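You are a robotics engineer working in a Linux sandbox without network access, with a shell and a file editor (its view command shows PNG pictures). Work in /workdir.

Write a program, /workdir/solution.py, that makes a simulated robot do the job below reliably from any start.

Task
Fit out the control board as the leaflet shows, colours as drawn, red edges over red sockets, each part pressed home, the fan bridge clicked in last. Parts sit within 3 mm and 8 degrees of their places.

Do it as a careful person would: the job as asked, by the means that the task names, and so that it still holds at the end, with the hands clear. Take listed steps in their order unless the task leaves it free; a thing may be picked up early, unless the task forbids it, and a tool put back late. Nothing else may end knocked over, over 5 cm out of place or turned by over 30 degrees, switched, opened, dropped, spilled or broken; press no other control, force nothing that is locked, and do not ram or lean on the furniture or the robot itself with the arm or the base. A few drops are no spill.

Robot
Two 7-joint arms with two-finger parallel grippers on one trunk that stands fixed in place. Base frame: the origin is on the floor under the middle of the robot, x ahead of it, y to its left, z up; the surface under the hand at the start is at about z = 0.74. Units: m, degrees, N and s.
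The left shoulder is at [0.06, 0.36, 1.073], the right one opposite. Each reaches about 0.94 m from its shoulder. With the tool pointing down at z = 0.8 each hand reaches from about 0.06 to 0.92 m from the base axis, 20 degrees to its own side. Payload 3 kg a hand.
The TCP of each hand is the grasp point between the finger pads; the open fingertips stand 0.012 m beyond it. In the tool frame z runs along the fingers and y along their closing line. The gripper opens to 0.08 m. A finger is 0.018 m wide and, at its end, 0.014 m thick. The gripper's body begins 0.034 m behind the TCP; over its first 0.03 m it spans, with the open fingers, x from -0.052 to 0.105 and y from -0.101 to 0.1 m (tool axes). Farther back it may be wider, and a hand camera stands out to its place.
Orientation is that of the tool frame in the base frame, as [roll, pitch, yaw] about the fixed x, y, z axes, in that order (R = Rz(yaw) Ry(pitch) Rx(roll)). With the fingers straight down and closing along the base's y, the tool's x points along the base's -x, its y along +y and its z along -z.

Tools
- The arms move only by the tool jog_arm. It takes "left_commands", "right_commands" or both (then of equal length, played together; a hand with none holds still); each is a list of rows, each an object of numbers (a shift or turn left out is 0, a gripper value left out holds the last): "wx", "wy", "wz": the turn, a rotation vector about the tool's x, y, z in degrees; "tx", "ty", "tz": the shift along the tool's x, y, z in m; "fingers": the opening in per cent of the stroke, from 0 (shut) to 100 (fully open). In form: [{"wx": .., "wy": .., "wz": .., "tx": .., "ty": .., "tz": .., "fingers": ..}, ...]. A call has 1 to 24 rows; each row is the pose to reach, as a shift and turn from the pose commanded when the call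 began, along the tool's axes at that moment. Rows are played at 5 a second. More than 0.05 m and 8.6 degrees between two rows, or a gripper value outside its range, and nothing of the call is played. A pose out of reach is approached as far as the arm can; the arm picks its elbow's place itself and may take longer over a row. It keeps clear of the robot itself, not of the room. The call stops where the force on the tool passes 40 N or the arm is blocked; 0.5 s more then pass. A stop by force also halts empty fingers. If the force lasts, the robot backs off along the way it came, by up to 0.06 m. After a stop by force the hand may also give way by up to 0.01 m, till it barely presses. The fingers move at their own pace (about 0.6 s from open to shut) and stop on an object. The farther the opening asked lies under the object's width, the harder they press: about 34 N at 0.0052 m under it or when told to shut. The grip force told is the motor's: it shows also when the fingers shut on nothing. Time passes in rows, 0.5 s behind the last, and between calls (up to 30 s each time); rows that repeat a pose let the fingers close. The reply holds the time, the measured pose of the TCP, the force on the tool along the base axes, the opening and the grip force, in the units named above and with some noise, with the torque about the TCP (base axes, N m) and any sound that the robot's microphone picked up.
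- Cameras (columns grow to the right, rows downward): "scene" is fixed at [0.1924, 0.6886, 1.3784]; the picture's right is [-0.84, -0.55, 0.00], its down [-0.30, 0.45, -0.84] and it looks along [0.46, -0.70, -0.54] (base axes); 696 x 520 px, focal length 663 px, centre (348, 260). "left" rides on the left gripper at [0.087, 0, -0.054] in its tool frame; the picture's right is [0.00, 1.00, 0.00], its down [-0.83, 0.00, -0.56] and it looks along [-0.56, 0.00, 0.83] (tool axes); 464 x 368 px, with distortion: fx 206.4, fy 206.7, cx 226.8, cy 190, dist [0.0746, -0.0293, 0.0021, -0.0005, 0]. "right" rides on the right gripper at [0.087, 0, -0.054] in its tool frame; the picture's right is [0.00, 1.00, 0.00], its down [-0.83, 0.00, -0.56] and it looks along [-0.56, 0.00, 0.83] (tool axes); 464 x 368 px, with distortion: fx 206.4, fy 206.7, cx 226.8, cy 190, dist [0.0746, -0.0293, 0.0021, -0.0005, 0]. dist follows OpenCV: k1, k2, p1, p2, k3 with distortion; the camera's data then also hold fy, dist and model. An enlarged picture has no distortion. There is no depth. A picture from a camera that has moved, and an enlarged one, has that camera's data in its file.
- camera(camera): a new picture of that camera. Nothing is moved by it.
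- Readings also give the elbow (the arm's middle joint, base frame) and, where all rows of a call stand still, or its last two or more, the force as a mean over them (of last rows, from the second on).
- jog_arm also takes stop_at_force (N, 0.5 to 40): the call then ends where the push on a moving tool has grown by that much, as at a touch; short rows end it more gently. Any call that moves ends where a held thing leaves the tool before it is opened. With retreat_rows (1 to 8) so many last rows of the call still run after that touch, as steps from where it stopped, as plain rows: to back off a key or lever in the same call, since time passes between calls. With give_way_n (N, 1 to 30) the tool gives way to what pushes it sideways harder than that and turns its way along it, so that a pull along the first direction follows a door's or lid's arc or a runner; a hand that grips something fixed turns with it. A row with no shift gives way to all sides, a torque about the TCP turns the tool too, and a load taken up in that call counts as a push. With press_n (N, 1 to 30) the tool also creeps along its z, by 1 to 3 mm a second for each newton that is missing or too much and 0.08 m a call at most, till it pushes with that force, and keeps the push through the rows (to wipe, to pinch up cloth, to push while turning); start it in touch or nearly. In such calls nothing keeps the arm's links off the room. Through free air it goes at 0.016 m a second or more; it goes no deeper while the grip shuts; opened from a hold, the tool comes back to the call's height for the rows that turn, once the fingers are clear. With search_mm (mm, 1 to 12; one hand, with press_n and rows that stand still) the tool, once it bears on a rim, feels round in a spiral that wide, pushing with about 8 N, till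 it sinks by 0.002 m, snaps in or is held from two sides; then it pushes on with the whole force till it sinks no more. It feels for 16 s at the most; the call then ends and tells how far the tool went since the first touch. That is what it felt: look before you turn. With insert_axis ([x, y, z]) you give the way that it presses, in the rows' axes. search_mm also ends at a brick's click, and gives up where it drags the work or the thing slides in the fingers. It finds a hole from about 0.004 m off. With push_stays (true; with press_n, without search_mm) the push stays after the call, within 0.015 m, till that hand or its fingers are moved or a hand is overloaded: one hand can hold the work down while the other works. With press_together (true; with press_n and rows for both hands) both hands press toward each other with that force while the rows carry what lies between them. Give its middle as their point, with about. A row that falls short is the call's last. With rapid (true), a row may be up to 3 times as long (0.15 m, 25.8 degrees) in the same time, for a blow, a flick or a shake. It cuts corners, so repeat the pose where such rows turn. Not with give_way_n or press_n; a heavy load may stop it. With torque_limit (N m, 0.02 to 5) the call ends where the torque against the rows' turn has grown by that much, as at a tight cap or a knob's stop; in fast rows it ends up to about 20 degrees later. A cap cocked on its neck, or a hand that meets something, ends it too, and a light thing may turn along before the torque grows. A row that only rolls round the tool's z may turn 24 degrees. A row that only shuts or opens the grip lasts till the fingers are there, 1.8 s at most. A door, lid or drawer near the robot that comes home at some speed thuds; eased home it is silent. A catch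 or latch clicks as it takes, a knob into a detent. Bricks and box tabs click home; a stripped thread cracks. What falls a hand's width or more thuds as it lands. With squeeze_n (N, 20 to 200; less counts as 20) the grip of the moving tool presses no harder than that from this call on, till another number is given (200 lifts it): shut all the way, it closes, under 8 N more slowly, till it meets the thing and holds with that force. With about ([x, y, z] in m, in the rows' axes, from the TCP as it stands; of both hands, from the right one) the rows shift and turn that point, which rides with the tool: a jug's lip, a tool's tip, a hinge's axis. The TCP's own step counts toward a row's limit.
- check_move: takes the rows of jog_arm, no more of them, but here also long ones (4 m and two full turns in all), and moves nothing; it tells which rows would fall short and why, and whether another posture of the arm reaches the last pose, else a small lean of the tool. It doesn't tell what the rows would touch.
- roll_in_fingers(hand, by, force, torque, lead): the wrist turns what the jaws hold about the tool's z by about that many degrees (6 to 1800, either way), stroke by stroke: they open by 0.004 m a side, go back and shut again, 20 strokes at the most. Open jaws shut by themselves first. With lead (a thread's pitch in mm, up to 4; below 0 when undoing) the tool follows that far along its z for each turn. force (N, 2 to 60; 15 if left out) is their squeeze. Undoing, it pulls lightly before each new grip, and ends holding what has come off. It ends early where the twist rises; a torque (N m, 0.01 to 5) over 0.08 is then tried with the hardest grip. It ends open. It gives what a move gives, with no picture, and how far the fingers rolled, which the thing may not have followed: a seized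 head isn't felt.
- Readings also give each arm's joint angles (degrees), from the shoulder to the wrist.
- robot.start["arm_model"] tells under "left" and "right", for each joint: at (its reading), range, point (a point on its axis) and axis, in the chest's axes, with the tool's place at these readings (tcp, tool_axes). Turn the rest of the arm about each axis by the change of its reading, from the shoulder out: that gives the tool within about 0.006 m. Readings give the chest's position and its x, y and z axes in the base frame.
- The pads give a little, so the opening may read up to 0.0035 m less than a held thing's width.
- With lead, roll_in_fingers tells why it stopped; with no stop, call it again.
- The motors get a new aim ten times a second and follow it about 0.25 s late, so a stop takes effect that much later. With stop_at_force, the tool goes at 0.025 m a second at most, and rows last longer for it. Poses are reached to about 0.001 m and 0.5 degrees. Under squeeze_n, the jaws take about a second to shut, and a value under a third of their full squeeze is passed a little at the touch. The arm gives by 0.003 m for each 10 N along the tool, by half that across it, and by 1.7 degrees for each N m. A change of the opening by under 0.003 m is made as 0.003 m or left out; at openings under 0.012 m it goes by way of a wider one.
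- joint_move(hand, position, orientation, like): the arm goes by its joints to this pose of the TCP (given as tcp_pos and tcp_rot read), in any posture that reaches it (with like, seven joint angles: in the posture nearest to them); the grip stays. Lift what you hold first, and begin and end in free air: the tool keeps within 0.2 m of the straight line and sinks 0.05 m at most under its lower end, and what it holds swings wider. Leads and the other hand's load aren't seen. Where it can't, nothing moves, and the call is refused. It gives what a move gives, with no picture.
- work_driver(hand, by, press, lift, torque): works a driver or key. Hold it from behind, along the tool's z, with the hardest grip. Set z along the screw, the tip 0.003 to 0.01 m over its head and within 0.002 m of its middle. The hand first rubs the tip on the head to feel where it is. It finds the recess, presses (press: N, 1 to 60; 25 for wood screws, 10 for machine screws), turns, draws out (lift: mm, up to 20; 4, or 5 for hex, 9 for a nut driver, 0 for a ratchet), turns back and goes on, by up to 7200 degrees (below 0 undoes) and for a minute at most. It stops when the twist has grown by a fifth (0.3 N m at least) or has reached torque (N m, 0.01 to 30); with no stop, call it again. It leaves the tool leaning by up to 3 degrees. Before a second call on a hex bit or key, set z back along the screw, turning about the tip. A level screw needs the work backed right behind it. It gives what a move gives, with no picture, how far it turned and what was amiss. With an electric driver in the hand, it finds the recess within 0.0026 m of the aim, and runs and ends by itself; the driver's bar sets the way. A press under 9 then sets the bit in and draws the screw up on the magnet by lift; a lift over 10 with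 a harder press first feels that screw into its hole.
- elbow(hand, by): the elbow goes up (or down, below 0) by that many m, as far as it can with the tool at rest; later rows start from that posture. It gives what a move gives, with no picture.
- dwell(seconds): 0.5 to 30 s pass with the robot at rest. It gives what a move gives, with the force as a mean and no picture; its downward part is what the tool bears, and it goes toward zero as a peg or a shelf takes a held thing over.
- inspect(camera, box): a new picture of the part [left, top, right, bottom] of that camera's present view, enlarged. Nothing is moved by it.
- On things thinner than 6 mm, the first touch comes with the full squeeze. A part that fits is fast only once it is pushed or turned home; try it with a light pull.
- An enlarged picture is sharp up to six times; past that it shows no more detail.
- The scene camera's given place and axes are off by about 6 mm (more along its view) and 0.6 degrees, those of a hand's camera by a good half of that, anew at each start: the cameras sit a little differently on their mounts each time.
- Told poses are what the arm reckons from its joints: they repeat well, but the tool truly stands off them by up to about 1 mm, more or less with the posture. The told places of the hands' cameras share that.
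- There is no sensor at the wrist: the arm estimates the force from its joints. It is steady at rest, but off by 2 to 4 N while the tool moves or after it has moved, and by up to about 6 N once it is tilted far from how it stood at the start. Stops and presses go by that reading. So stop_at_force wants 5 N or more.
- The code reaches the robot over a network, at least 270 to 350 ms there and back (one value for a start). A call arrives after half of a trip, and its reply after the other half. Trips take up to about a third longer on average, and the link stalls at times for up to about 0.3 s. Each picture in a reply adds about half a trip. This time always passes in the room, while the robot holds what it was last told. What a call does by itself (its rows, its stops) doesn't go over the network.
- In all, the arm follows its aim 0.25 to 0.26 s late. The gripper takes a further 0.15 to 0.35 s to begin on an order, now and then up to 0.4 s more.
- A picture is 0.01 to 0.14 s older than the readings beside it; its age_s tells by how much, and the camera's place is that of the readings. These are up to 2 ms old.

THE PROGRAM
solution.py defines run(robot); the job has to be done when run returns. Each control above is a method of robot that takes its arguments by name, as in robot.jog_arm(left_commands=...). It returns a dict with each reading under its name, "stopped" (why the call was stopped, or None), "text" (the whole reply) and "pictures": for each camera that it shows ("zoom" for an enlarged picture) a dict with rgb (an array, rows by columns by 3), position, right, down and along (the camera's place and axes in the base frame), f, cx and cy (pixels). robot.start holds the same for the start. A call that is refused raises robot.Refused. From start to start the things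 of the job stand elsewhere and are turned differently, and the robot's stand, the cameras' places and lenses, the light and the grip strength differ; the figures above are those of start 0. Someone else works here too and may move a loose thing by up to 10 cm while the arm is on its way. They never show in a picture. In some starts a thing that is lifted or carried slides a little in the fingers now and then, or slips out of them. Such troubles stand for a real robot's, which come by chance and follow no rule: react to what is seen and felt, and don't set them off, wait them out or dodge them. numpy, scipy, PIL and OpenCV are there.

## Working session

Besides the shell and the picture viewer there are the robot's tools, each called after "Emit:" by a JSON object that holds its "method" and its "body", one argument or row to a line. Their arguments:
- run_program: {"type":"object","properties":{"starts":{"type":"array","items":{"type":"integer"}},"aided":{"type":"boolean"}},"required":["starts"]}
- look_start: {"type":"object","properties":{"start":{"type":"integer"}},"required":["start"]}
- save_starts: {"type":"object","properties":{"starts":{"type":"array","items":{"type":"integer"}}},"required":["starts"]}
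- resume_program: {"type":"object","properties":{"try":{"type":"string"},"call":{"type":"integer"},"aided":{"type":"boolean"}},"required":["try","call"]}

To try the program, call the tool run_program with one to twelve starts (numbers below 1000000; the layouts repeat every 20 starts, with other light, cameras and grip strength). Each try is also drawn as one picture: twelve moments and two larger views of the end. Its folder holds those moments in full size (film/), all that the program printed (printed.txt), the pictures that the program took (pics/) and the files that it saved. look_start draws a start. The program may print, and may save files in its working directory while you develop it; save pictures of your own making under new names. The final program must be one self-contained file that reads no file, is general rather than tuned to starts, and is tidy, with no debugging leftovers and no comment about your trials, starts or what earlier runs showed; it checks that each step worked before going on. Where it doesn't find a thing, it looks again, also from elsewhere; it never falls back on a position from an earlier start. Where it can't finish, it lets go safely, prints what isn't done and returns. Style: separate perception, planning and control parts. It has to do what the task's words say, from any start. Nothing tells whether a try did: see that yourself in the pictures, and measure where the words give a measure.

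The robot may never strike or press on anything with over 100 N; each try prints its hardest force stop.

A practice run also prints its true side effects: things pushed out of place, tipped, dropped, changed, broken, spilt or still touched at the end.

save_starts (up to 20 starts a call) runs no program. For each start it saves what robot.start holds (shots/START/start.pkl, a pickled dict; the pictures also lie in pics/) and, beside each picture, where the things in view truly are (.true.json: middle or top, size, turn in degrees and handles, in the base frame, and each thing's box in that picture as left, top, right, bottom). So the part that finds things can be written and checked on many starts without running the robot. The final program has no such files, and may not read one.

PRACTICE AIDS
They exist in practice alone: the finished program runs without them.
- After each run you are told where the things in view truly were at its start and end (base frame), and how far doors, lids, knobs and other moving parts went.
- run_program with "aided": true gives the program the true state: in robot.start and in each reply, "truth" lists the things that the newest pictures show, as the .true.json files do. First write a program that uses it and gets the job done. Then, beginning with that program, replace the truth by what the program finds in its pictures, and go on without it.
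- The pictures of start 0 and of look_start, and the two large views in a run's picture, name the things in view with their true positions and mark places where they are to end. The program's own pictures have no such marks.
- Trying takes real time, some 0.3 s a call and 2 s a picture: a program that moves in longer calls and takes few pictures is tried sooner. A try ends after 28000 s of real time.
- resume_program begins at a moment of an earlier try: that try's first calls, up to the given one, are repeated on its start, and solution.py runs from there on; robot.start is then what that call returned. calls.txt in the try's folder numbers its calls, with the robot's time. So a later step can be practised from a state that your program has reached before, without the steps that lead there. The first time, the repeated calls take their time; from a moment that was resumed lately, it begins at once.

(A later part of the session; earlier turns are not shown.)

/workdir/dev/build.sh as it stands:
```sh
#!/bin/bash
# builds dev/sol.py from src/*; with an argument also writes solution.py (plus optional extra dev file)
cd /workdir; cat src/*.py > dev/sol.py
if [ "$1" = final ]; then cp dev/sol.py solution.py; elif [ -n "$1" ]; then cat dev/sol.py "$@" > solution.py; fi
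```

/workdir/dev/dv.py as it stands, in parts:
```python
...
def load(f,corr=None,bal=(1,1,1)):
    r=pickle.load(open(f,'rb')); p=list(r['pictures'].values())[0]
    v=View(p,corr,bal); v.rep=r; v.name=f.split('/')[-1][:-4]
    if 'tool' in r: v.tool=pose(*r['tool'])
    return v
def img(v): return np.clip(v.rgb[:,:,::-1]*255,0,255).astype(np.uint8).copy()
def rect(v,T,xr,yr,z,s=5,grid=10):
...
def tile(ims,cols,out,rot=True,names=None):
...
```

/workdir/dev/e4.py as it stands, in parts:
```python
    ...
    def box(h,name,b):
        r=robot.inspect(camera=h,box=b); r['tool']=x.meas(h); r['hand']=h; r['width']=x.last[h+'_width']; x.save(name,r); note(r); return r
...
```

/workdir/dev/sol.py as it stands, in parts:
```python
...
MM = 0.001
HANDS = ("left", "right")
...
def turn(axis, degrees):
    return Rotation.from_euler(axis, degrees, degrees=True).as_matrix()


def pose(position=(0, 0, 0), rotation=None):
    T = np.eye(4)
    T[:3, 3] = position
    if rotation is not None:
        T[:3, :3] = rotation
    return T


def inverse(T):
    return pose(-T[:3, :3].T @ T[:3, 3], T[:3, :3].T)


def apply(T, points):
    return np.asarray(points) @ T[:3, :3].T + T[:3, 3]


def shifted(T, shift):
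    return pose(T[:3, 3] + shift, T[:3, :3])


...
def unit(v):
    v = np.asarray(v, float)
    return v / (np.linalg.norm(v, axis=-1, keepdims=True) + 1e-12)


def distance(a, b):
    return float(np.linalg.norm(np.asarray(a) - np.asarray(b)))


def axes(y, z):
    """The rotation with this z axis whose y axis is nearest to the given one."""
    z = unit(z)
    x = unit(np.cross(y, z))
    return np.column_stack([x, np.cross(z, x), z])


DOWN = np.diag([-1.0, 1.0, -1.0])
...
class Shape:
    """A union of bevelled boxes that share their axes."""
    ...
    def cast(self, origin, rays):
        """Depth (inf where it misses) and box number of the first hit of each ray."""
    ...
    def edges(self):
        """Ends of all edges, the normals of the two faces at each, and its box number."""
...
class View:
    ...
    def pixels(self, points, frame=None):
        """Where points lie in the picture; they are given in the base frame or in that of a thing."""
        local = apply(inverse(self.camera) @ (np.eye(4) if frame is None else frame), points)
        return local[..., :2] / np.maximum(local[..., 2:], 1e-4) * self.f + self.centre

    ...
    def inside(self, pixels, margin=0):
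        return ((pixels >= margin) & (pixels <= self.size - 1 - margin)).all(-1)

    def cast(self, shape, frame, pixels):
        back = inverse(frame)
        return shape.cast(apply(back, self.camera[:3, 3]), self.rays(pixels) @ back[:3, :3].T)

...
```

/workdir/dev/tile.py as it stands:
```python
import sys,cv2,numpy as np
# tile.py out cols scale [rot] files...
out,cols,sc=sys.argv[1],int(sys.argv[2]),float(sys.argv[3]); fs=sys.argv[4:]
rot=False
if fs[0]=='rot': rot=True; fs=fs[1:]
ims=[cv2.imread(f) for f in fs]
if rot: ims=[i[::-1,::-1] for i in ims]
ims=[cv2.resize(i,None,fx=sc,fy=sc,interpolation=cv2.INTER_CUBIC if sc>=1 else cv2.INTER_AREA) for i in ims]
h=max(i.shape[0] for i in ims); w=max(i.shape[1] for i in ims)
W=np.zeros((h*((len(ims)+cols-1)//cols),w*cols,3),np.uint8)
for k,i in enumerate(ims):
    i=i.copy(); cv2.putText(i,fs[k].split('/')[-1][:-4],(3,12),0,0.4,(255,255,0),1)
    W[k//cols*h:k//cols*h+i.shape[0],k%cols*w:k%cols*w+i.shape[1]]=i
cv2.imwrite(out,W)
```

```bash
cd /workdir && python - <<'E'
import pickle,numpy as np,json
s=pickle.load(open('shots/0/start.pkl','rb'))
print([k for k in s])
for h in ('left','right'):
    print(h,json.dumps(s['arm_model'][h],default=lambda a:np.round(a,4).tolist()))
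print([k for k in s['arm_model']])
for i in range(20):
    s=pickle.load(open(f'shots/{i}/start.pkl','rb')); print(i,s['chest position'],np.round(s['chest axes'][0],3),s['right_tcp_pos'],s['right_elbow'],s['right_joint angles'])
E
grep -n -i -B2 -A2 "block" data/12/calls.txt | cut -c1-400 | head -30; cat data/12/printed.txt | cut -c1-600
```

```text
['stopped', 'text', 'time', 'left_tcp_pos', 'left_tcp_rot', 'left_contact_force', 'left_ft_torque', 'left_width', 'left_grip_force', 'left_joint angles', 'left_elbow', 'right_tcp_pos', 'right_tcp_rot', 'right_contact_force', 'right_ft_torque', 'right_width', 'right_grip_force', 'right_joint angles', 'right_elbow', 'chest position', 'chest axes', 'pictures', 'arm_model']
left {"at": [15.54, 13.23, 4.51, 112.09, -1.25, 54.77, 20.76], "range": [[-164.0, 164.0], [-99.0, 99.0], [-164.0, 164.0], [6.0, 174.0], [-164.0, 164.0], [-33.0, 179.0], [-209.0, 119.0]], "point": [[0.06, 0.36, 0.0], [0.06, 0.36, 0.0], [0.1297, 0.3406, 0.3076], [0.2051, 0.3129, 0.2888], [0.5436, 0.1871, 0.1343], [0.5436, 0.1871, 0.1343], [0.6258, 0.1561, 0.0272]], "axis": [[0.0, 0.0, -1.0], [0.268, 0.9634, 0.0], [-0.2206, 0.0614, -0.9734], [0.341, 0.9399, -0.018], [-0.7638, 0.2881, 0.5776], [0.3529, 0.9357, -0.0002], [0.0008, -0.0001, 1.0]], "slides": [false, false, false, false, false, false, false], "tcp": [0.6258, 0.1561, -0.0728], "tool_axes": [[-1.0, -0.0017, 0.0008], [-0.0017, 1.0, 0.0002], [-0.0008, 0.0001, -1.0]]}
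right {"at": [6.76, -0.28, 4.58, 124.3, 0.02, 55.97, 11.3], "range": [[-164.0, 164.0], [-99.0, 99.0], [-164.0, 164.0], [6.0, 174.0], [-164.0, 164.0], [-33.0, 179.0], [-209.0, 119.0]], "point": [[0.06, -0.36, 0.0], [0.06, -0.36, 0.0], [0.0585, -0.3602, 0.316], [0.1394, -0.344, 0.3164], [0.4967, -0.2724, 0.1699], [0.4967, -0.2724, 0.1699], [0.583, -0.2551, 0.0629]], "axis": [[0.0, 0.0, 1.0], [-0.1178, 0.993, 0.0], [-0.0049, -0.0006, 1.0], [-0.1966, 0.9805, -0.0004], [0.8127, 0.1627, -0.5595], [-0.1964, 0.9805, 0.0], [0.0002, 0.0, -1.0]], "slides": [false, false, false, false, false, false, false], "tcp": [0.583, -0.2551, -0.0371], "tool_axes": [[-1.0, -0.0004, -0.0002], [-0.0004, 1.0, 0.0], [0.0002, 0.0, -1.0]]}
['left', 'right']
0 [-0.0001, -0.0001, 1.0728] [1. 0. 0.] [0.583, -0.2548, 1.0359] [0.139, -0.3439, 1.3889] [6.8, -0.3, 4.6, 124.3, 0.0, 56.0, 11.3]
1 [0.0002, 0.0001, 1.073] [1. 0. 0.] [0.4507, -0.268, 1.0944] [-0.01, -0.36, 1.3921] [6.7, -27.0, 5.9, 142.3, 3.0, 64.5, 10.7]
2 [-0.0001, 0.0, 1.0731] [1. 0. 0.] [0.4878, -0.2568, 1.0587] [0.0399, -0.3531, 1.399] [6.5, -17.8, 6.7, 139.7, 2.4, 58.1, 11.6]
3 [-0.0003, -0.0, 1.0729] [1. 0. 0.] [0.4708, -0.2886, 1.0041] [0.043, -0.3552, 1.3991] [5.2, -17.5, 4.6, 148.1, 1.8, 49.3, 8.4]
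4 [-0.0001, -0.0002, 1.0728] [1. 0. 0.] [0.4634, -0.2631, 1.0722] [0.0089, -0.3549, 1.3961] [5.9, -23.3, 7.1, 142.5, 3.2, 60.6, 10.8]
5 [-0.0001, -0.0001, 1.073] [1. 0. 0.] [0.6034, -0.2496, 1.0199] [0.1642, -0.3409, 1.3819] [6.6, 4.3, 4.9, 121.1, -0.5, 54.6, 11.8]
6 [-0.0001, -0.0, 1.0731] [1. 0. 0.] [0.5161, -0.3255, 1.054] [0.0619, -0.3539, 1.4] [0.3, -14.3, 3.9, 137.1, 1.1, 57.2, 3.3]
7 [0.0001, 0.0001, 1.073] [1. 0. 0.] [0.5346, -0.4461, 1.0802] [0.0779, -0.3632, 1.3992] [-10.3, -11.5, 0.0, 130.2, 0.0, 61.3, -10.3]
8 [-0.0001, 0.0, 1.0729] [1. 0. 0.] [0.449, -0.2939, 1.0782] [-0.0131, -0.3591, 1.3911] [4.7, -27.4, 4.6, 145.2, 2.4, 62.2, 7.6]
9 [-0.0002, -0.0, 1.0729] [1. 0. 0.] [0.5454, -0.2805, 0.9997] [0.118, -0.3489, 1.3943] [4.8, -4.3, 4.4, 134.9, 0.4, 49.3, 8.9]
10 [-0.0, -0.0001, 1.0731] [1. 0. 0.] [0.5035, -0.2856, 1.0472] [0.056, -0.3541, 1.4] [4.8, -15.3, 4.5, 139.1, 1.4, 56.2, 8.4]
11 [0.0001, 0.0, 1.0731] [1. 0. 0.] [0.6218, -0.2895, 0.9873] [0.1882, -0.3451, 1.373] [5.3, 8.6, 1.9, 120.6, -0.4, 50.8, 7.4]
12 [-0.0, 0.0, 1.073] [1. 0. 0.] [0.5489, -0.2528, 1.0597] [0.1002, -0.3471, 1.397] [6.5, -7.3, 5.6, 128.7, 0.8, 58.6, 11.7]
13 [-0.0002, 0.0002, 1.073] [1. 0. 0.] [0.4857, -0.3434, 1.0647] [0.0259, -0.3609, 1.3979] [1.9, -20.6, 0.3, 141.4, 0.1, 59.2, 2.2]
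14 [-0.0001, 0.0001, 1.0731] [1. 0. 0.] [0.5707, -0.3401, 1.0084] [0.132, -0.357, 1.392] [2.8, -1.9, -0.6, 130.6, -0.1, 51.4, 2.2]
15 [0.0002, 0.0001, 1.0731] [1. 0. 0.] [0.5568, -0.4035, 0.9983] [0.125, -0.3651, 1.393] [-6.0, -3.1, 1.0, 133.7, 0.1, 49.4, -5.1]
16 [0.0001, -0.0001, 1.073] [1. 0. 0.] [0.5015, -0.3756, 1.0563] [0.045, -0.3591, 1.3991] [-2.5, -17.3, 0.4, 139.7, 0.2, 57.4, -2.2]
17 [-0.0001, -0.0001, 1.073] [1. 0. 0.] [0.4746, -0.1968, 1.0181] [0.0609, -0.3469, 1.3989] [12.4, -13.8, 8.9, 142.1, 2.7, 51.5, 19.3]
18 [-0.0001, 0.0002, 1.0729] [1. 0. 0.] [0.5434, -0.1924, 1.0698] [0.106, -0.3409, 1.3961] [13.5, -6.0, 5.4, 125.7, 0.6, 60.3, 18.6]
19 [-0.0001, -0.0001, 1.0731] [1. 0. 0.] [0.4177, -0.3332, 1.0348] [-0.0351, -0.357, 1.3849] [0.9, -31.6, 3.4, 155.1, 2.1, 56.4, 2.6]
board [ 0.62831111 -0.04699779  0.752     ]
STOP stopped in row 7 (right hand): the arm was blocked (forearm on something outside); the commanded pose is now the measured one
```

```bash
cd /workdir && cat > dev/t2.py <<'E'
import pickle,glob,numpy as np,os
np.set_printoptions(precision=3,suppress=True,linewidth=200)
print(open('data/12/calls.txt').read()[:200])
T=pickle.load(open('data/12/truth.pkl','rb'))
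print([t for t in T.values() if t['name']=='leaflet'])
for f in sorted(glob.glob('data/12/*.pkl'),key=os.path.getmtime):
    r=pickle.load(open(f,'rb'))
    if 'tool' in r and r['hand']=='right': print(f[8:],r['tool'][0],r['tool'][1][:,0],r.get('thing',{}).get('centre'))
E
python dev/t2.py; sed -n 60,110p data/12/calls.txt | cut -c1-150 | grep -i -n "stop\|block"
```

```text
1 2.5 s jog_arm
2 4.3 s jog_arm
3 4.7 s camera
4 6.5 s jog_arm
5 6.9 s camera
6 7.4 s inspect
7 9.0 s jog_arm
8 9.4 s inspect
9 12.2 s jog_arm
10 12.5 s inspect
11 17.3 s jog_arm
12 17.7 s inspect
13 
[{'name': 'leaflet', 'centre': [0.907, -0.034, 0.873], 'size': [0.42, 0.193, 0.265], 'yaw': -72.0, 'tilt': 0, 'foot_top_z': [0.74, 1.005]}]
first.pkl [ 0.419 -0.101  1.03 ] [-1.    -0.    -0.002] None
right_mid.pkl [ 0.569 -0.068  0.98 ] [-1.    -0.002  0.005] None
right_leaf.pkl [ 0.569 -0.068  0.98 ] [-1.    -0.002  0.005] None
right_board0.pkl [ 0.615 -0.047  0.894] [-0.978 -0.003  0.208] None
right_board1.pkl [ 0.613 -0.008  0.889] [-0.337  0.941  0.   ] None
right_board2.pkl [ 0.614 -0.087  0.888] [-0.337 -0.941  0.002] None
right_side0.pkl [ 0.658 -0.307  0.98 ] [-0.985  0.002  0.172] None
right_side0a.pkl [ 0.658 -0.307  0.98 ] [-0.985  0.002  0.172] None
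right_side0b.pkl [ 0.658 -0.307  0.98 ] [-0.985  0.002  0.172] None
right_side1.pkl [ 0.498 -0.308  0.98 ] [-0.986 -0.002  0.167] None
right_side1a.pkl [ 0.498 -0.308  0.98 ] [-0.986 -0.002  0.167] None
right_side1b.pkl [ 0.498 -0.308  0.98 ] [-0.986 -0.002  0.167] None
right_own100.pkl [ 0.45 -0.4   1.03] [-0.985 -0.002  0.172] None
right_own50.pkl [ 0.45 -0.4   1.03] [-0.985 -0.002  0.172] None
right_own15.pkl [ 0.45 -0.4   1.03] [-0.985 -0.002  0.172] None
p04_0.pkl [ 0.424 -0.054  0.834] [-0.818  0.575  0.   ] [0.431, -0.058, 0.747]
p04_1.pkl [ 0.424 -0.063  0.834] [-0.818 -0.575 -0.003] [0.431, -0.058, 0.747]
p05_0.pkl [ 0.475 -0.169  0.836] [-0.818  0.575  0.   ] [0.482, -0.174, 0.749]
p05_1.pkl [ 0.475 -0.178  0.836] [-0.819 -0.574 -0.002] [0.482, -0.174, 0.749]
p06_0.pkl [ 0.518 -0.236  0.843] [-0.817  0.576  0.002] [0.525, -0.24, 0.756]
p06_1.pkl [ 0.518 -0.245  0.843] [-0.819 -0.574  0.002] [0.525, -0.24, 0.756]
p07_0.pkl [ 0.509 -0.452  0.837] [-0.818  0.575  0.002] [0.517, -0.457, 0.749]
p07_1.pkl [ 0.511 -0.458  0.836] [-0.988 -0.151  0.002] [0.517, -0.457, 0.749]
p08_0.pkl [ 0.516 -0.339  0.852] [-0.814  0.581  0.   ] [0.524, -0.344, 0.766]
p08_1.pkl [ 0.518 -0.349  0.853] [-0.816 -0.578  0.   ] [0.524, -0.344, 0.766]
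p09_0.pkl [ 0.474 -0.091  0.837] [-0.815  0.579 -0.002] [0.481, -0.096, 0.75]
p09_1.pkl [ 0.474 -0.101  0.836] [-0.816 -0.578 -0.003] [0.481, -0.096, 0.75]
p10_0.pkl [ 0.574 -0.288  0.843] [-0.818  0.575  0.   ] [0.58, -0.293, 0.756]
p10_1.pkl [ 0.573 -0.298  0.842] [-0.821 -0.571 -0.002] [0.58, -0.293, 0.756]
p11_0.pkl [ 0.643 -0.29   0.891] [-0.818  0.575  0.002] [0.673, -0.311, 0.763]
p11_1.pkl [ 0.643 -0.332  0.891] [-0.817 -0.576  0.002] [0.673, -0.311, 0.763]
```

View /workdir/data/12/film.png

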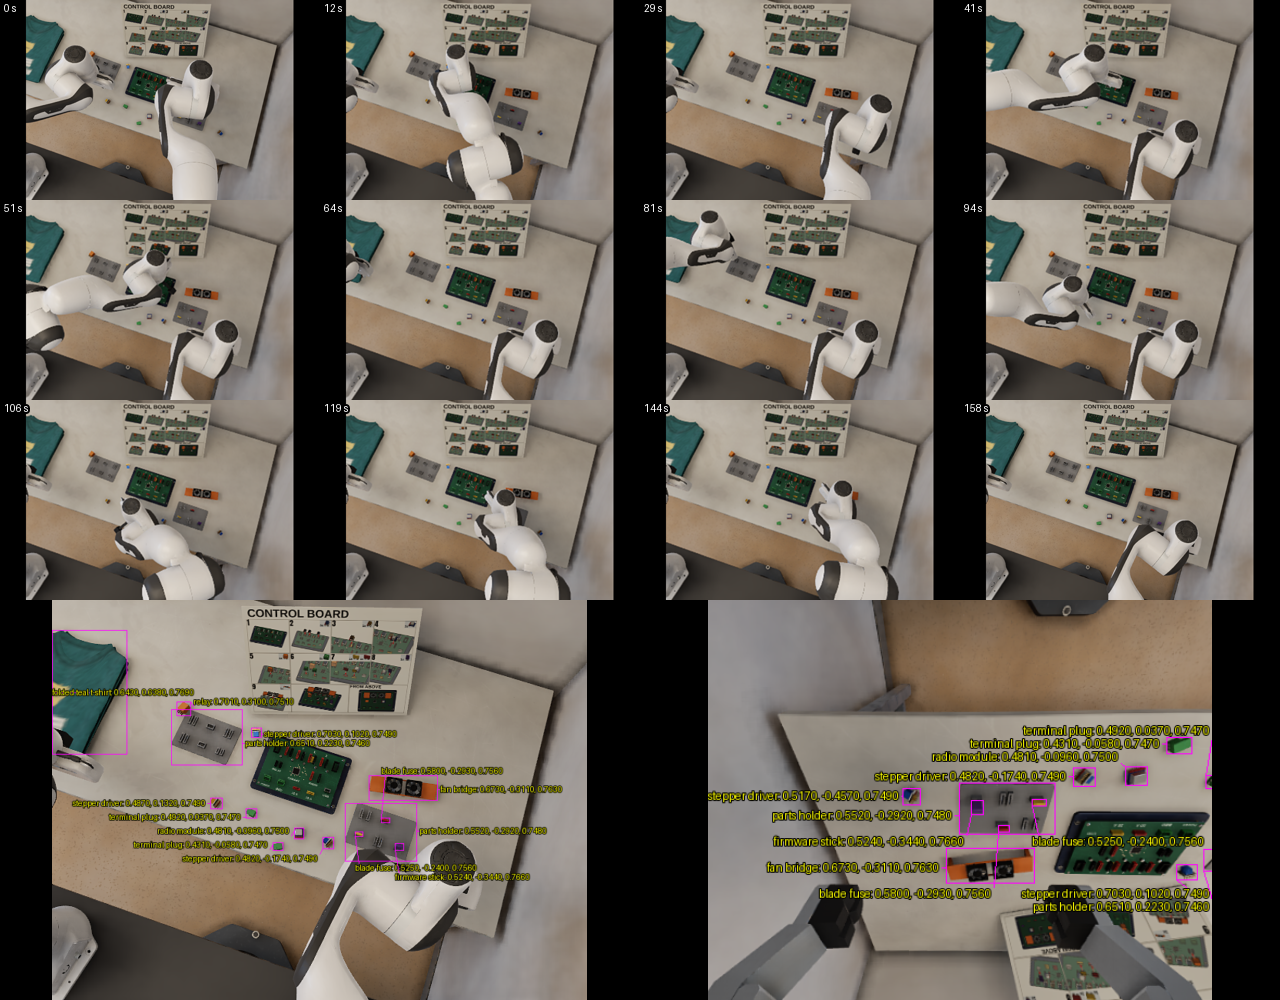

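```bash
cd /workdir/dev && cat > t2.py <<'E'
from dv import *
r=pickle.load(open('../data/12/p07_1.pkl','rb')); print([k for k in r]); print(r['text'][:300])
cal=pickle.load(open('calib1.pkl','rb'))
ims=[]
for s in range(20):
    v=load(f'../data/{s}/right_side1.pkl',cal[s,'right'])
    # x right, y up in mm
    im=rect(v,np.eye(4),(100,1100),(-900,-300),740,0.36,100); ims.append(im)
tile(ims,4,'a',rot=False,names=list(range(20)))
E
python t2.py
```

```text
['stopped', 'text', '5.96 times; it has an f, cx and cy of its own', 'truth', 'pictures', 'tool', 'hand', 'width', 'thing']
5.96 times; it has an f, cx and cy of its own
```

View /workdir/v/a.png

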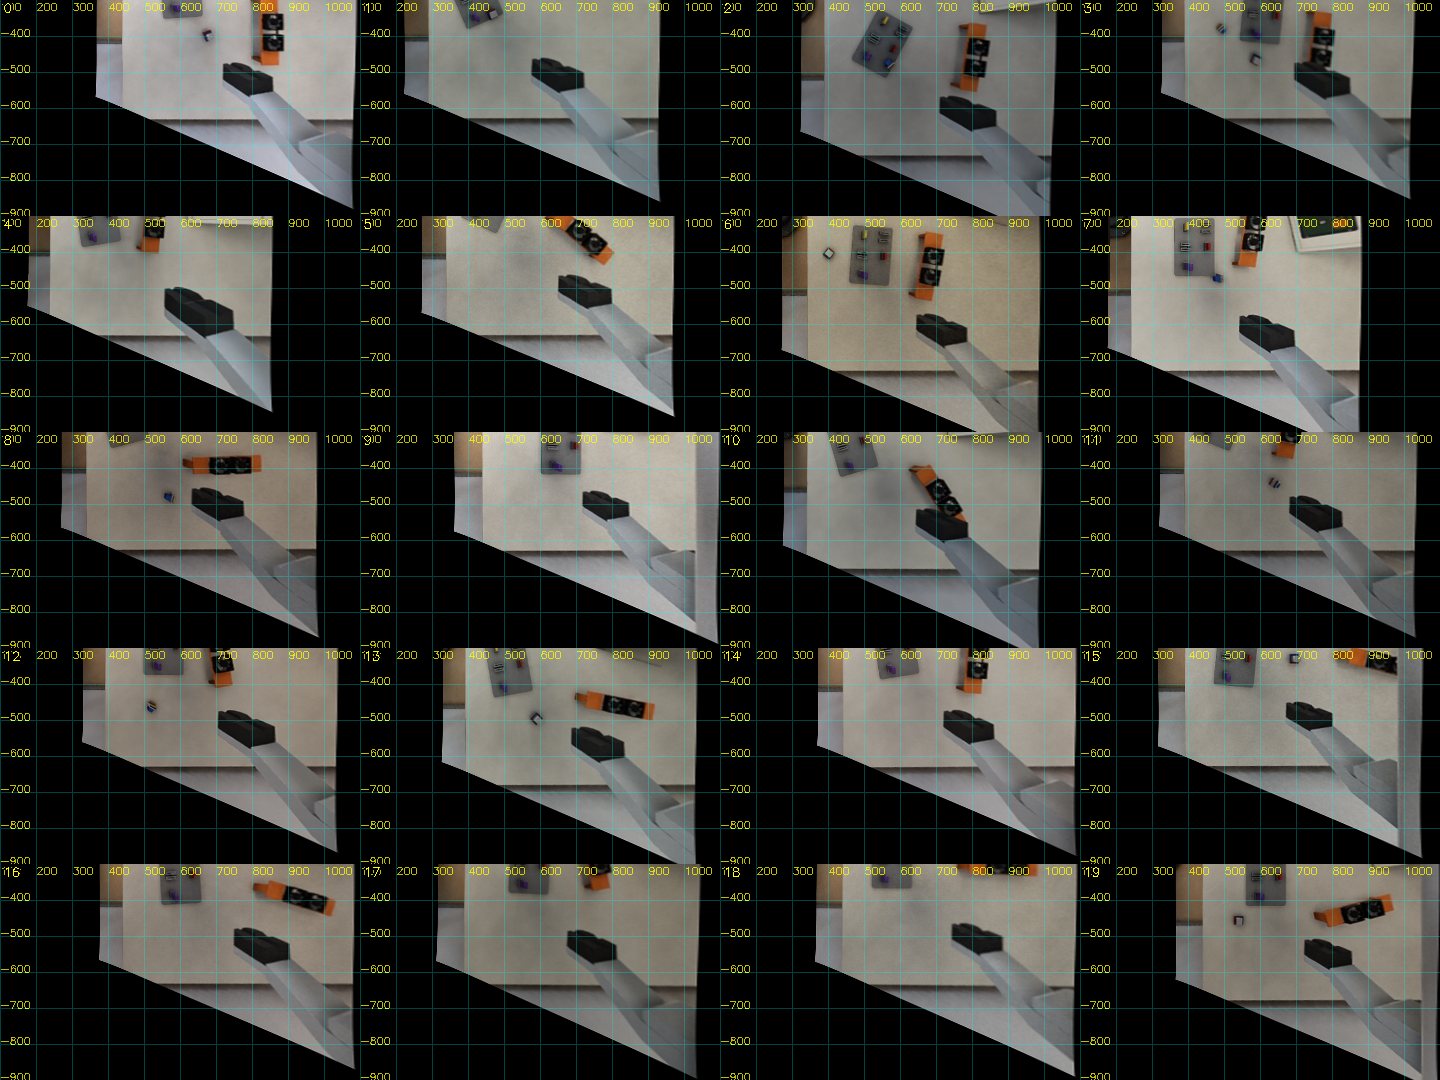

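```bash
cd /workdir && cat > src/40_arm.py <<'E'


# ======================================================================================
# Planning: the arms
# ======================================================================================

class Arm:
    """Kinematics of one arm; joint angles are in radians, one row for each posture."""

    EASY = np.radians([0, 0, 0, 120, 0, 65, -20])
    STIFFNESS = np.array([0.6, 0.15, 1.2, 0.1, 0.25, 0.1, 0.02])

    def __init__(self, model, chest):
        self.zero = np.radians(model["at"])
        self.low, self.high = np.radians(model["range"]).T
        self.points = apply(chest, model["point"])
        self.axes = unit(model["axis"]) @ chest[:3, :3].T
        self.tool = chest @ pose(model["tcp"], np.transpose(model["tool_axes"]))
        self.cross = np.cross(np.eye(3)[None], self.axes[:, None])

    def forward(self, angles):
        """The tool's poses, and the points and axes of all joints."""
        change = np.atleast_2d(angles) - self.zero
        link = np.tile(np.eye(4), (len(change), 1, 1))
        step = link.copy()
        points, directions = np.zeros((2, len(change), 7, 3))
        for j, cross in enumerate(self.cross):
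            points[:, j] = link[:, :3, :3] @ self.points[j] + link[:, :3, 3]
            directions[:, j] = link[:, :3, :3] @ self.axes[j]
            by = change[:, j, None, None]
            step[:, :3, :3] = np.eye(3) + np.sin(by) * cross + (1 - np.cos(by)) * (cross @ cross)
            step[:, :3, 3] = self.points[j] - step[:, :3, :3] @ self.points[j]
            link = link @ step
        return link @ self.tool, points, directions

    def strain(self, angles):
        """How awkward postures are: far from the easy one, or near the end of a joint's range."""
        spare = np.minimum(angles - self.low, self.high - angles)
        return (self.STIFFNESS * (angles - self.EASY) ** 2 + 12 * np.maximum(0.45 - spare, 0) ** 2).sum(-1)

    def solve(self, targets, seeds, rounds=40, ease=0.5):
        """Postures for the target poses, begun at the seeds, and whether each one gets there."""
        angles = np.array(seeds, float)
        for n in range(rounds + 1):
            tools, points, directions = self.forward(angles)
            spin = Rotation.from_matrix(targets[:, :3, :3] @ tools[:, :3, :3].transpose(0, 2, 1)).as_rotvec()
            error = np.concatenate([targets[:, :3, 3] - tools[:, :3, 3], 0.3 * spin], 1)
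            if n == rounds:
                break
            lever = np.cross(directions, tools[:, None, :3, 3] - points)
            jacobian = np.concatenate([lever, 0.3 * directions], 2).transpose(0, 2, 1)
            slope = self.STIFFNESS * (angles - self.EASY)
            slope += 12 * (np.maximum(0.45 - self.high + angles, 0) - np.maximum(0.45 - angles + self.low, 0))
            drift = np.clip(-slope * ease, -0.15, 0.15) * (n < rounds - 6)
            wanted = error - np.einsum("nij,nj->ni", jacobian, drift)
            push = np.linalg.solve(jacobian @ jacobian.transpose(0, 2, 1) + 2e-4 * np.eye(6), wanted[..., None])
            step = drift + np.einsum("nij,ni->nj", jacobian, push[..., 0])
            step *= np.minimum(1, 0.5 / (np.abs(step).max(1, keepdims=True) + 1e-9))
            angles = np.clip(angles + step, self.low + 0.08, self.high - 0.08)
        return angles, np.linalg.norm(error, axis=1) < 1.5 * MM

    def postures(self, target):
        """The postures that reach a pose, the easiest first."""
        seeds = np.tile(self.EASY, (15, 1))
        seeds[:, [4, 6]] = np.radians(list(itertools.product((0, -80, 80), (-180, -110, -40, 30, 100))))
        angles, reached = self.solve(np.tile(target, (len(seeds), 1, 1)), seeds)
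        angles = angles[reached]
        return angles[np.argsort(self.strain(angles))]
E
cat > dev/x2.py <<'E'

import pickle,time
np.set_printoptions(precision=3,suppress=True,linewidth=200)
class X:
    def __init__(s,robot):
        s.r=robot; s.last=robot.start; st=robot.start
        chest=pose(st['chest position'],np.transpose(st['chest axes']))
        s.arm={h:Arm(st['arm_model'][h],chest) for h in HANDS}
        s.cmd={h:s.meas(h) for h in HANDS}
    def meas(s,h): return pose(s.last[h+'_tcp_pos'],turn('xyz',s.last[h+'_tcp_rot']))
    def q(s,h): return np.array(s.last[h+'_joint angles'])
    def jm(s,h,T,say=True):
        Q=s.arm[h].postures(T)
        if len(Q)==0: print('no IK',h,T[:3,3]); return False
        t=s.last['time']
        try: s.last=s.r.joint_move(hand=h,position=T[:3,3].tolist(),orientation=Rotation.from_matrix(T[:3,:3]).as_euler('xyz',degrees=True).tolist(),like=np.degrees(Q[0]).tolist())
        except s.r.Refused as e: print('refused',e); return False
        s.cmd[h]=T
        if say: print('jm',h,'want',np.degrees(Q[0]).round(),'got',s.q(h).round(),'err',(s.meas(h)[:3,3]-T[:3,3])*1000,'dt %.1f'%(s.last['time']-t),s.last['stopped'])
        return True
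    def rows(s,h,T,fingers=None,step=0.04,astep=8,n=1):
        D=inverse(s.cmd[h])@T; d=D[:3,3]; w=Rotation.from_matrix(D[:3,:3]).as_rotvec(degrees=True)
        n=max(n,int(np.ceil(max(np.linalg.norm(d)/step,np.linalg.norm(w)/astep)))); rows=[]
        for i in range(1,n+1):
            row=dict(zip(('tx','ty','tz','wx','wy','wz'),map(float,np.r_[d,w]*i/n)))
            if fingers is not None: row['fingers']=fingers
            rows.append(row)
        return rows
    def move(s,h,T,fingers=None,step=0.04,n=1,**kw):
        s.last=s.r.jog_arm(**{h+'_commands':s.rows(h,T,fingers,step,n=n)},**kw); s.cmd[h]=T
        e=distance(s.meas(h)[:3,3],T[:3,3])
        if s.last['stopped'] or e>0.002: print('  !',h,'%.1f mm'%(e*1000),s.last['stopped'],s.last['text'].split('time')[0][:300])
        if s.last['stopped']: s.cmd[h]=s.meas(h)
        return e
    def save(s,name,rep,h=None):
        rep['tools']={k:s.meas(k) for k in HANDS}; rep['widths']={k:s.last[k+'_width'] for k in HANDS}
        if h: rep['hand']=h; rep['tool']=(s.meas(h)[:3,3],s.meas(h)[:3,:3]); rep['width']=s.last[h+'_width']
        pickle.dump(rep,open(name+'.pkl','wb'))
        for c,p in rep.get('pictures',{}).items(): cv2.imwrite(f'{name}.png',p['rgb'][:,:,::-1])
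    def cam(s,h,name): s.save(name,s.r.camera(camera=h),h if h!='scene' else None)
E
cat > dev/e6.py <<'E'
def run(robot):
    x=X(robot)
    c=np.array([0.45,0.0,0.93])
    x.jm('left',pose([0.40,0.35,1.03],DOWN)); x.jm('right',pose([0.40,-0.35,1.03],DOWN))
    for k,(ang,flipT,flipG) in enumerate([(150,1,1),(126,1,1),(126,-1,1),(106,1,1),(140,1,-1)]):
        f=np.radians(180-ang)/2
        aT=np.array([0,np.cos(f),-np.sin(f)]); aG=np.array([0,-np.cos(f),-np.sin(f)])
        RT=axes(np.cross(aT,[-flipT,0,0]),aT); RG=axes([1,0,0],aG)
        if RG[2,0]*flipG>0: RG=RG@turn('z',180)
        G=pose(c,RG); T=pose(c-aT*0.018,RT)
        print('---',ang,flipT,flipG)
        if not x.jm('left',shifted(G,-aG*0.06)): continue
        if not x.jm('right',shifted(T,-aT*0.10)): continue
        x.move('left',G,fingers=29)
        print(x.r.check_move(right_commands=x.rows('right',T,fingers=30,step=0.01))['text'][:400])
        x.move('right',T,fingers=30,step=0.01)
        print(x.q('left').round(),x.q('right').round(),x.last['left_contact_force'],x.last['right_contact_force'])
        x.cam('scene',f's{k}'); x.cam('right',f'r{k}'); x.cam('left',f'l{k}')
        x.move('right',shifted(T,-aT*0.12)); x.move('left',shifted(G,-aG*0.12))
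    print(x.last['text'])
E
dev/build.sh dev/x2.py dev/e6.py
```

```text
(no output)
```

Emit:
{"method": "run_program", "body": {
  "starts": [0],
  "aided": true
}}

```text
start 0: the program ran to its end; ended at 76 s after 52 calls; force stops 0; side effects: none; picture: runs/009_start0/film.png
truly, at the start (base frame, m): stepper driver middle [0.81, 0.308, 0.749], turned 140.0 degrees; terminal plug middle [0.711, 0.244, 0.751], turned 55.0 degrees; relay middle [0.71, 0.125, 0.762], turned -131.0 degrees; stepper driver middle [0.508, 0.162, 0.749], turned -142.0 degrees; terminal plug middle [0.538, -0.042, 0.747], turned -77.0 degrees; stepper driver middle [0.587, 0.025, 0.749], turned -85.0 degrees; blade fuse middle [0.57, -0.216, 0.756], turned -86.0 degrees; stepper driver middle [0.738, -0.17, 0.752], turned -94.0 degrees; firmware stick middle [0.578, -0.319, 0.766], turned -86.0 degrees; radio module middle [0.674, -0.393, 0.75], turned -67.0 degrees; blade fuse middle [0.63, -0.263, 0.756], turned -86.0 degrees; fan bridge middle [0.808, -0.375, 0.763], turned -89.0 degrees; parts holder middle [0.665, 0.168, 0.746], turned -88.0 degrees; parts holder middle [0.602, -0.265, 0.748], turned -86.0 degrees; leaflet middle [0.889, -0.022, 0.873], turned -95.0 degrees
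truly, at the end (base frame, m): stepper driver middle [0.81, 0.308, 0.749], turned 140.0 degrees; terminal plug middle [0.711, 0.244, 0.751], turned 55.0 degrees; relay middle [0.71, 0.125, 0.762], turned -131.0 degrees; stepper driver middle [0.508, 0.162, 0.749], turned -142.0 degrees; terminal plug middle [0.538, -0.042, 0.747], turned -77.0 degrees; stepper driver middle [0.587, 0.025, 0.749], turned -85.0 degrees; blade fuse middle [0.57, -0.216, 0.756], turned -86.0 degrees; stepper driver middle [0.738, -0.17, 0.752], turned -94.0 degrees; fan bridge middle [0.808, -0.375, 0.763], turned -89.0 degrees; parts holder middle [0.602, -0.265, 0.748], turned -86.0 degrees; parts holder middle [0.665, 0.168, 0.746], turned -88.0 degrees
 dt 1.4 None
jm right want [ 12.  -6.   5. 149.  86.  59. -48.] got [ 10.  -6.   6. 149.  86.  59. -48.] err [ 0.     0.239 -0.271] dt 1.4 None
every row is in reach
[  19.    9.   13.  140.  101.   49. -145.] [ 17.   6.  13. 142.  99.  51. -54.] [1.9, 1.4, 0.2] [0.9, -2.1, -1.2]
--- 126 -1 1
jm left want [  16.    1.    8.  145.   94.   54. -142.] got [  15.    1.   10.  145.   94.   54. -141.] err [ 0.7   -0.06  -0.039] dt 1.2 None
jm right want [ 102.  -59.  -88.  157.   12.   13. -183.] got [ 40. -26. -27. 152.  57.  44. -99.] err [ 10.3   -68.061  84.329] dt 3.3 stopped (right hand): the arm was blocked (forearm on something outside); the commanded pose is now the measured one
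every row is in reach
  ! right 107.0 mm None 
[  19.    9.   13.  140.  101.   49. -145.] [  50.  -11.  -25.  147.   79.   38. -112.] [2.8, 1.3, 1.1] [0.8, -2.7, -1.2]
  ! right 110.5 mm None 
--- 106 1 1
jm left want [  20.   -2.   10.  144.   86.   45. -131.] got [  16.   -2.   13.  144.   85.   45. -130.] err [0.1   0.282 0.091] dt 1.4 None
jm right want [ 16. -10.   7. 148.  77.  50. -36.] got [ 16. -10.   6. 148.  77.  50. -36.] err [ 0.1    0.439 -0.314] dt 2.6 None
every row is in reach
[  20.    7.   16.  139.   93.   39. -136.] [ 22.   4.  12. 141.  91.  41. -44.] [2.3, 1.5, 1.1] [-0.4, -0.3, -1.5]
--- 140 1 -1
jm left want [ 14.   4.   7. 146.  98.  62.  32.] got [ 12.   4.   9. 146.  98.  62.  32.] err [ 0.5   -0.482  0.079] dt 5.6 None
jm right want [  9.  -1.   4. 149.  90.  66. -56.] got [ 13.  -1.   0. 149.  90.  66. -56.] err [0.6   0.284 0.242] dt 1.5 None
every row is in reach
[ 16.  11.  13. 141. 105.  57.  29.] [ 20.   8.   7. 142. 103.  59. -60.] [3.0, 2.0, 0.0] [0.7, -0.5, -3.7]
time: 76.2
left_tcp_pos: [0.4496, 0.1124, 0.9712]
left_tcp_rot: [-179.5, -70.1, -90.4]
left_contact_force: [2.9, 1.1, -0.2]
left_ft_torque: [-0.15, 0.25, -0.52]
left_width: 0.0235
left_grip_force: 0.1
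left_joint angles: [7.6, -1.5, 5.3, 149.4, 89.9, 66.5, 34.3]
left_elbow: [0.1321, 0.3431, 1.391]
right_tcp_pos: [0.4497, -0.1295, 0.9769]
right_tcp_rot: [110.2, 0.1, 179.9]
right_contact_force: [3.0, -0.7, -2.4]
right_ft_torque: [-0.03, -0.12, 0.23]
right_width: 0.0244
right_grip_force: 0.0
right_joint angles: [11.2, -3.1, -1.0, 150.1, 87.1, 67.5, -54.7]
right_elbow: [0.1241, -0.349, 1.393]
left joints allow a turn about the tool's z of: [240.0, -80.0]
chest position: [-0.0, -0.0003, 1.0728]
chest axes: [[1.0, 0.0, -0.0001], [0.0, 1.0, 0.0001], [0.0001, -0.0001, 1.0]]
stops so far: 1
```

```bash
cd /workdir && head -22 runs/009_start0/printed.txt | cut -c1-220; cd runs/009_start0; python ../../dev/tile.py ../../v/a.png 3 0.7 s0.png s1.png s2.png s3.png s4.png;  python ../../dev/tile.py ../../v/b.png 4 0.8 rot r0.png r1.png r3.png r4.png l0.png l1.png l3.png l4.png
```

```text
jm left want [  1. -35.   1. 158.   0.  57.   1.] got [  1. -35.   0. 159.   0.  57.   1.] err [-0.8  0.4  0.1] dt 2.3 None
jm right want [  1. -35.   1. 158.   0.  57.   1.] got [  1. -35.   1. 159.   0.  56.   1.] err [-0.4 -0.2 -0.1] dt 2.0 None
--- 150 1 1
jm left want [  12.    7.    7.  146.  100.   67. -152.] got [  13.    7.    7.  146.  100.   67. -152.] err [-0.2   -0.056 -0.229] dt 4.8 None
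jm right want [  7.   2.   4. 149.  92.  72. -60.] got [  8.   2.   3. 149.  92.  72. -60.] err [-0.1    0.579  0.459] dt 3.2 None
every row is in reach
[  17.   12.   10.  141.  107.   63. -154.] [ 15.  11.  10. 142. 105.  64. -64.] [2.6, 1.3, 0.8] [-0.1, -0.7, -3.5]
--- 126 1 1
jm left want [  16.    1.    8.  145.   94.   54. -142.] got [  15.    1.    9.  145.   94.   54. -142.] err [ 0.2    0.14  -0.139] dt 1.4 None
jm right want [ 12.  -6.   5. 149.  86.  59. -48.] got [ 10.  -6.   6. 149.  86.  59. -48.] err [ 0.     0.239 -0.271] dt 1.4 None
every row is in reach
[  19.    9.   13.  140.  101.   49. -145.] [ 17.   6.  13. 142.  99.  51. -54.] [1.9, 1.4, 0.2] [0.9, -2.1, -1.2]
--- 126 -1 1
jm left want [  16.    1.    8.  145.   94.   54. -142.] got [  15.    1.   10.  145.   94.   54. -141.] err [ 0.7   -0.06  -0.039] dt 1.2 None
jm right want [ 102.  -59.  -88.  157.   12.   13. -183.] got [ 40. -26. -27. 152.  57.  44. -99.] err [ 10.3   -68.061  84.329] dt 3.3 stopped (right hand): the arm was blocked (forearm on something outside); the comman
every row is in reach
  ! right 107.0 mm None 
[  19.    9.   13.  140.  101.   49. -145.] [  50.  -11.  -25.  147.   79.   38. -112.] [2.8, 1.3, 1.1] [0.8, -2.7, -1.2]
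  ! right 110.5 mm None 
--- 106 1 1
jm left want [  20.   -2.   10.  144.   86.   45. -131.] got [  16.   -2.   13.  144.   85.   45. -130.] err [0.1   0.282 0.091] dt 1.4 None
jm right want [ 16. -10.   7. 148.  77.  50. -36.] got [ 16. -10.   6. 148.  77.  50. -36.] err [ 0.1    0.439 -0.314] dt 2.6 None
```

View /workdir/v/a.png

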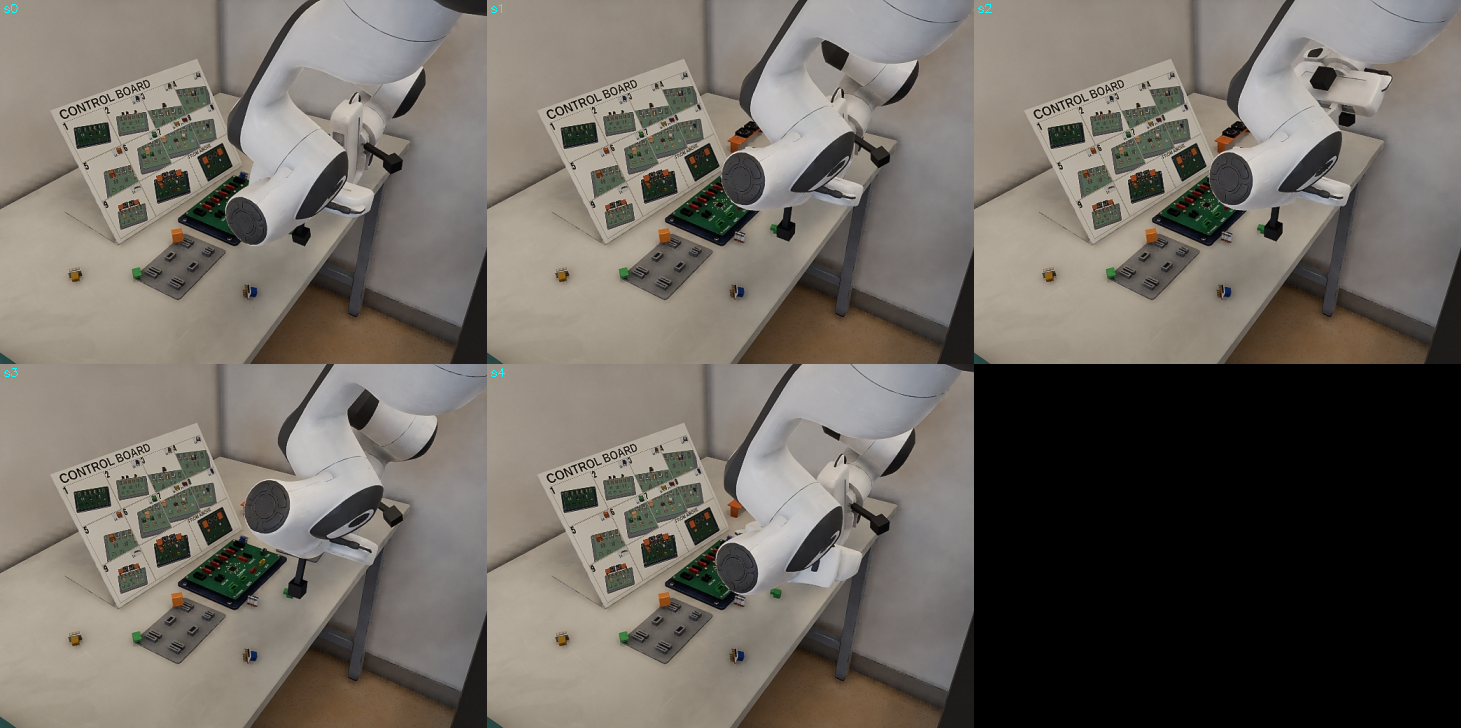

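View /workdir/v/b.png

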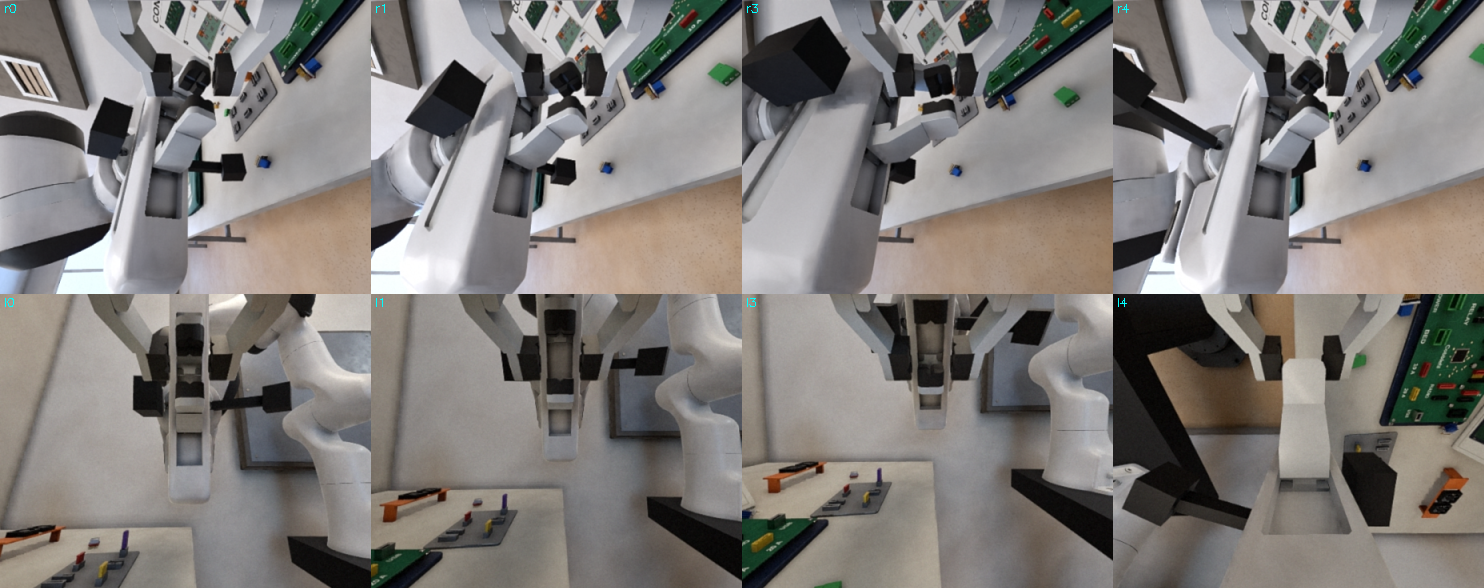

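```bash
cd /workdir/dev
cat > t3.py <<'E'
from metro import *
cal=pickle.load(open('calib1.pkl','rb'))
def grip(w):
    w=w*500; B=[]
    for k in (-1,1):
        B+=[box(17.6,(k*w,k*(w+14)),(-6,12.2),BLACK),box(19,(k*(w+8),k*(w+19)),(-14,-5),RED),box(21,(k*(w+13),k*(w+26)),(-34,-14),BLUE)]
    B+=[box(42,202,(-60,-34),GREEN),box(62,206,(-100,-60),GOLD),box((-52,-20),44,(-70,-40),ORANGE),box((75,112),32,(-82,-46),PURPLE)]
    return Shape(B)
ims=[]
for n in ('r0','r1','r3','l0','l1','l4'):
    h={'r':'right','l':'left'}[n[0]]; o={'l':'right','r':'left'}[n[0]]
    v=load(f'../runs/009_start0/{n}.pkl',cal[0,h]); v.rgb=v.rgb**0.7
    sh=grip(v.rep['widths'][o]); im=cv2.resize(img(v),None,fx=1.1,fy=1.1)
    a,b=sh.edges()[:2]; T=v.rep['tools'][o]
    for p,q in zip(a,b):
        P=p+(q-p)*np.linspace(0,1,40)[:,None]; d=apply(inverse(v.camera)@T,P)[:,2]; px=v.pixels(P,T)
        ok=(d>0.01)&v.inside(px,1); ok&=v.cast(sh,T,px)[0]>d-0.002
        for u in px[ok]*1.1: im[int(u[1]),int(u[0])]=(0,255,255)
    ims.append(im)
tile(ims,3,'a')
E
python t3.py
```

```text
(no output)
```

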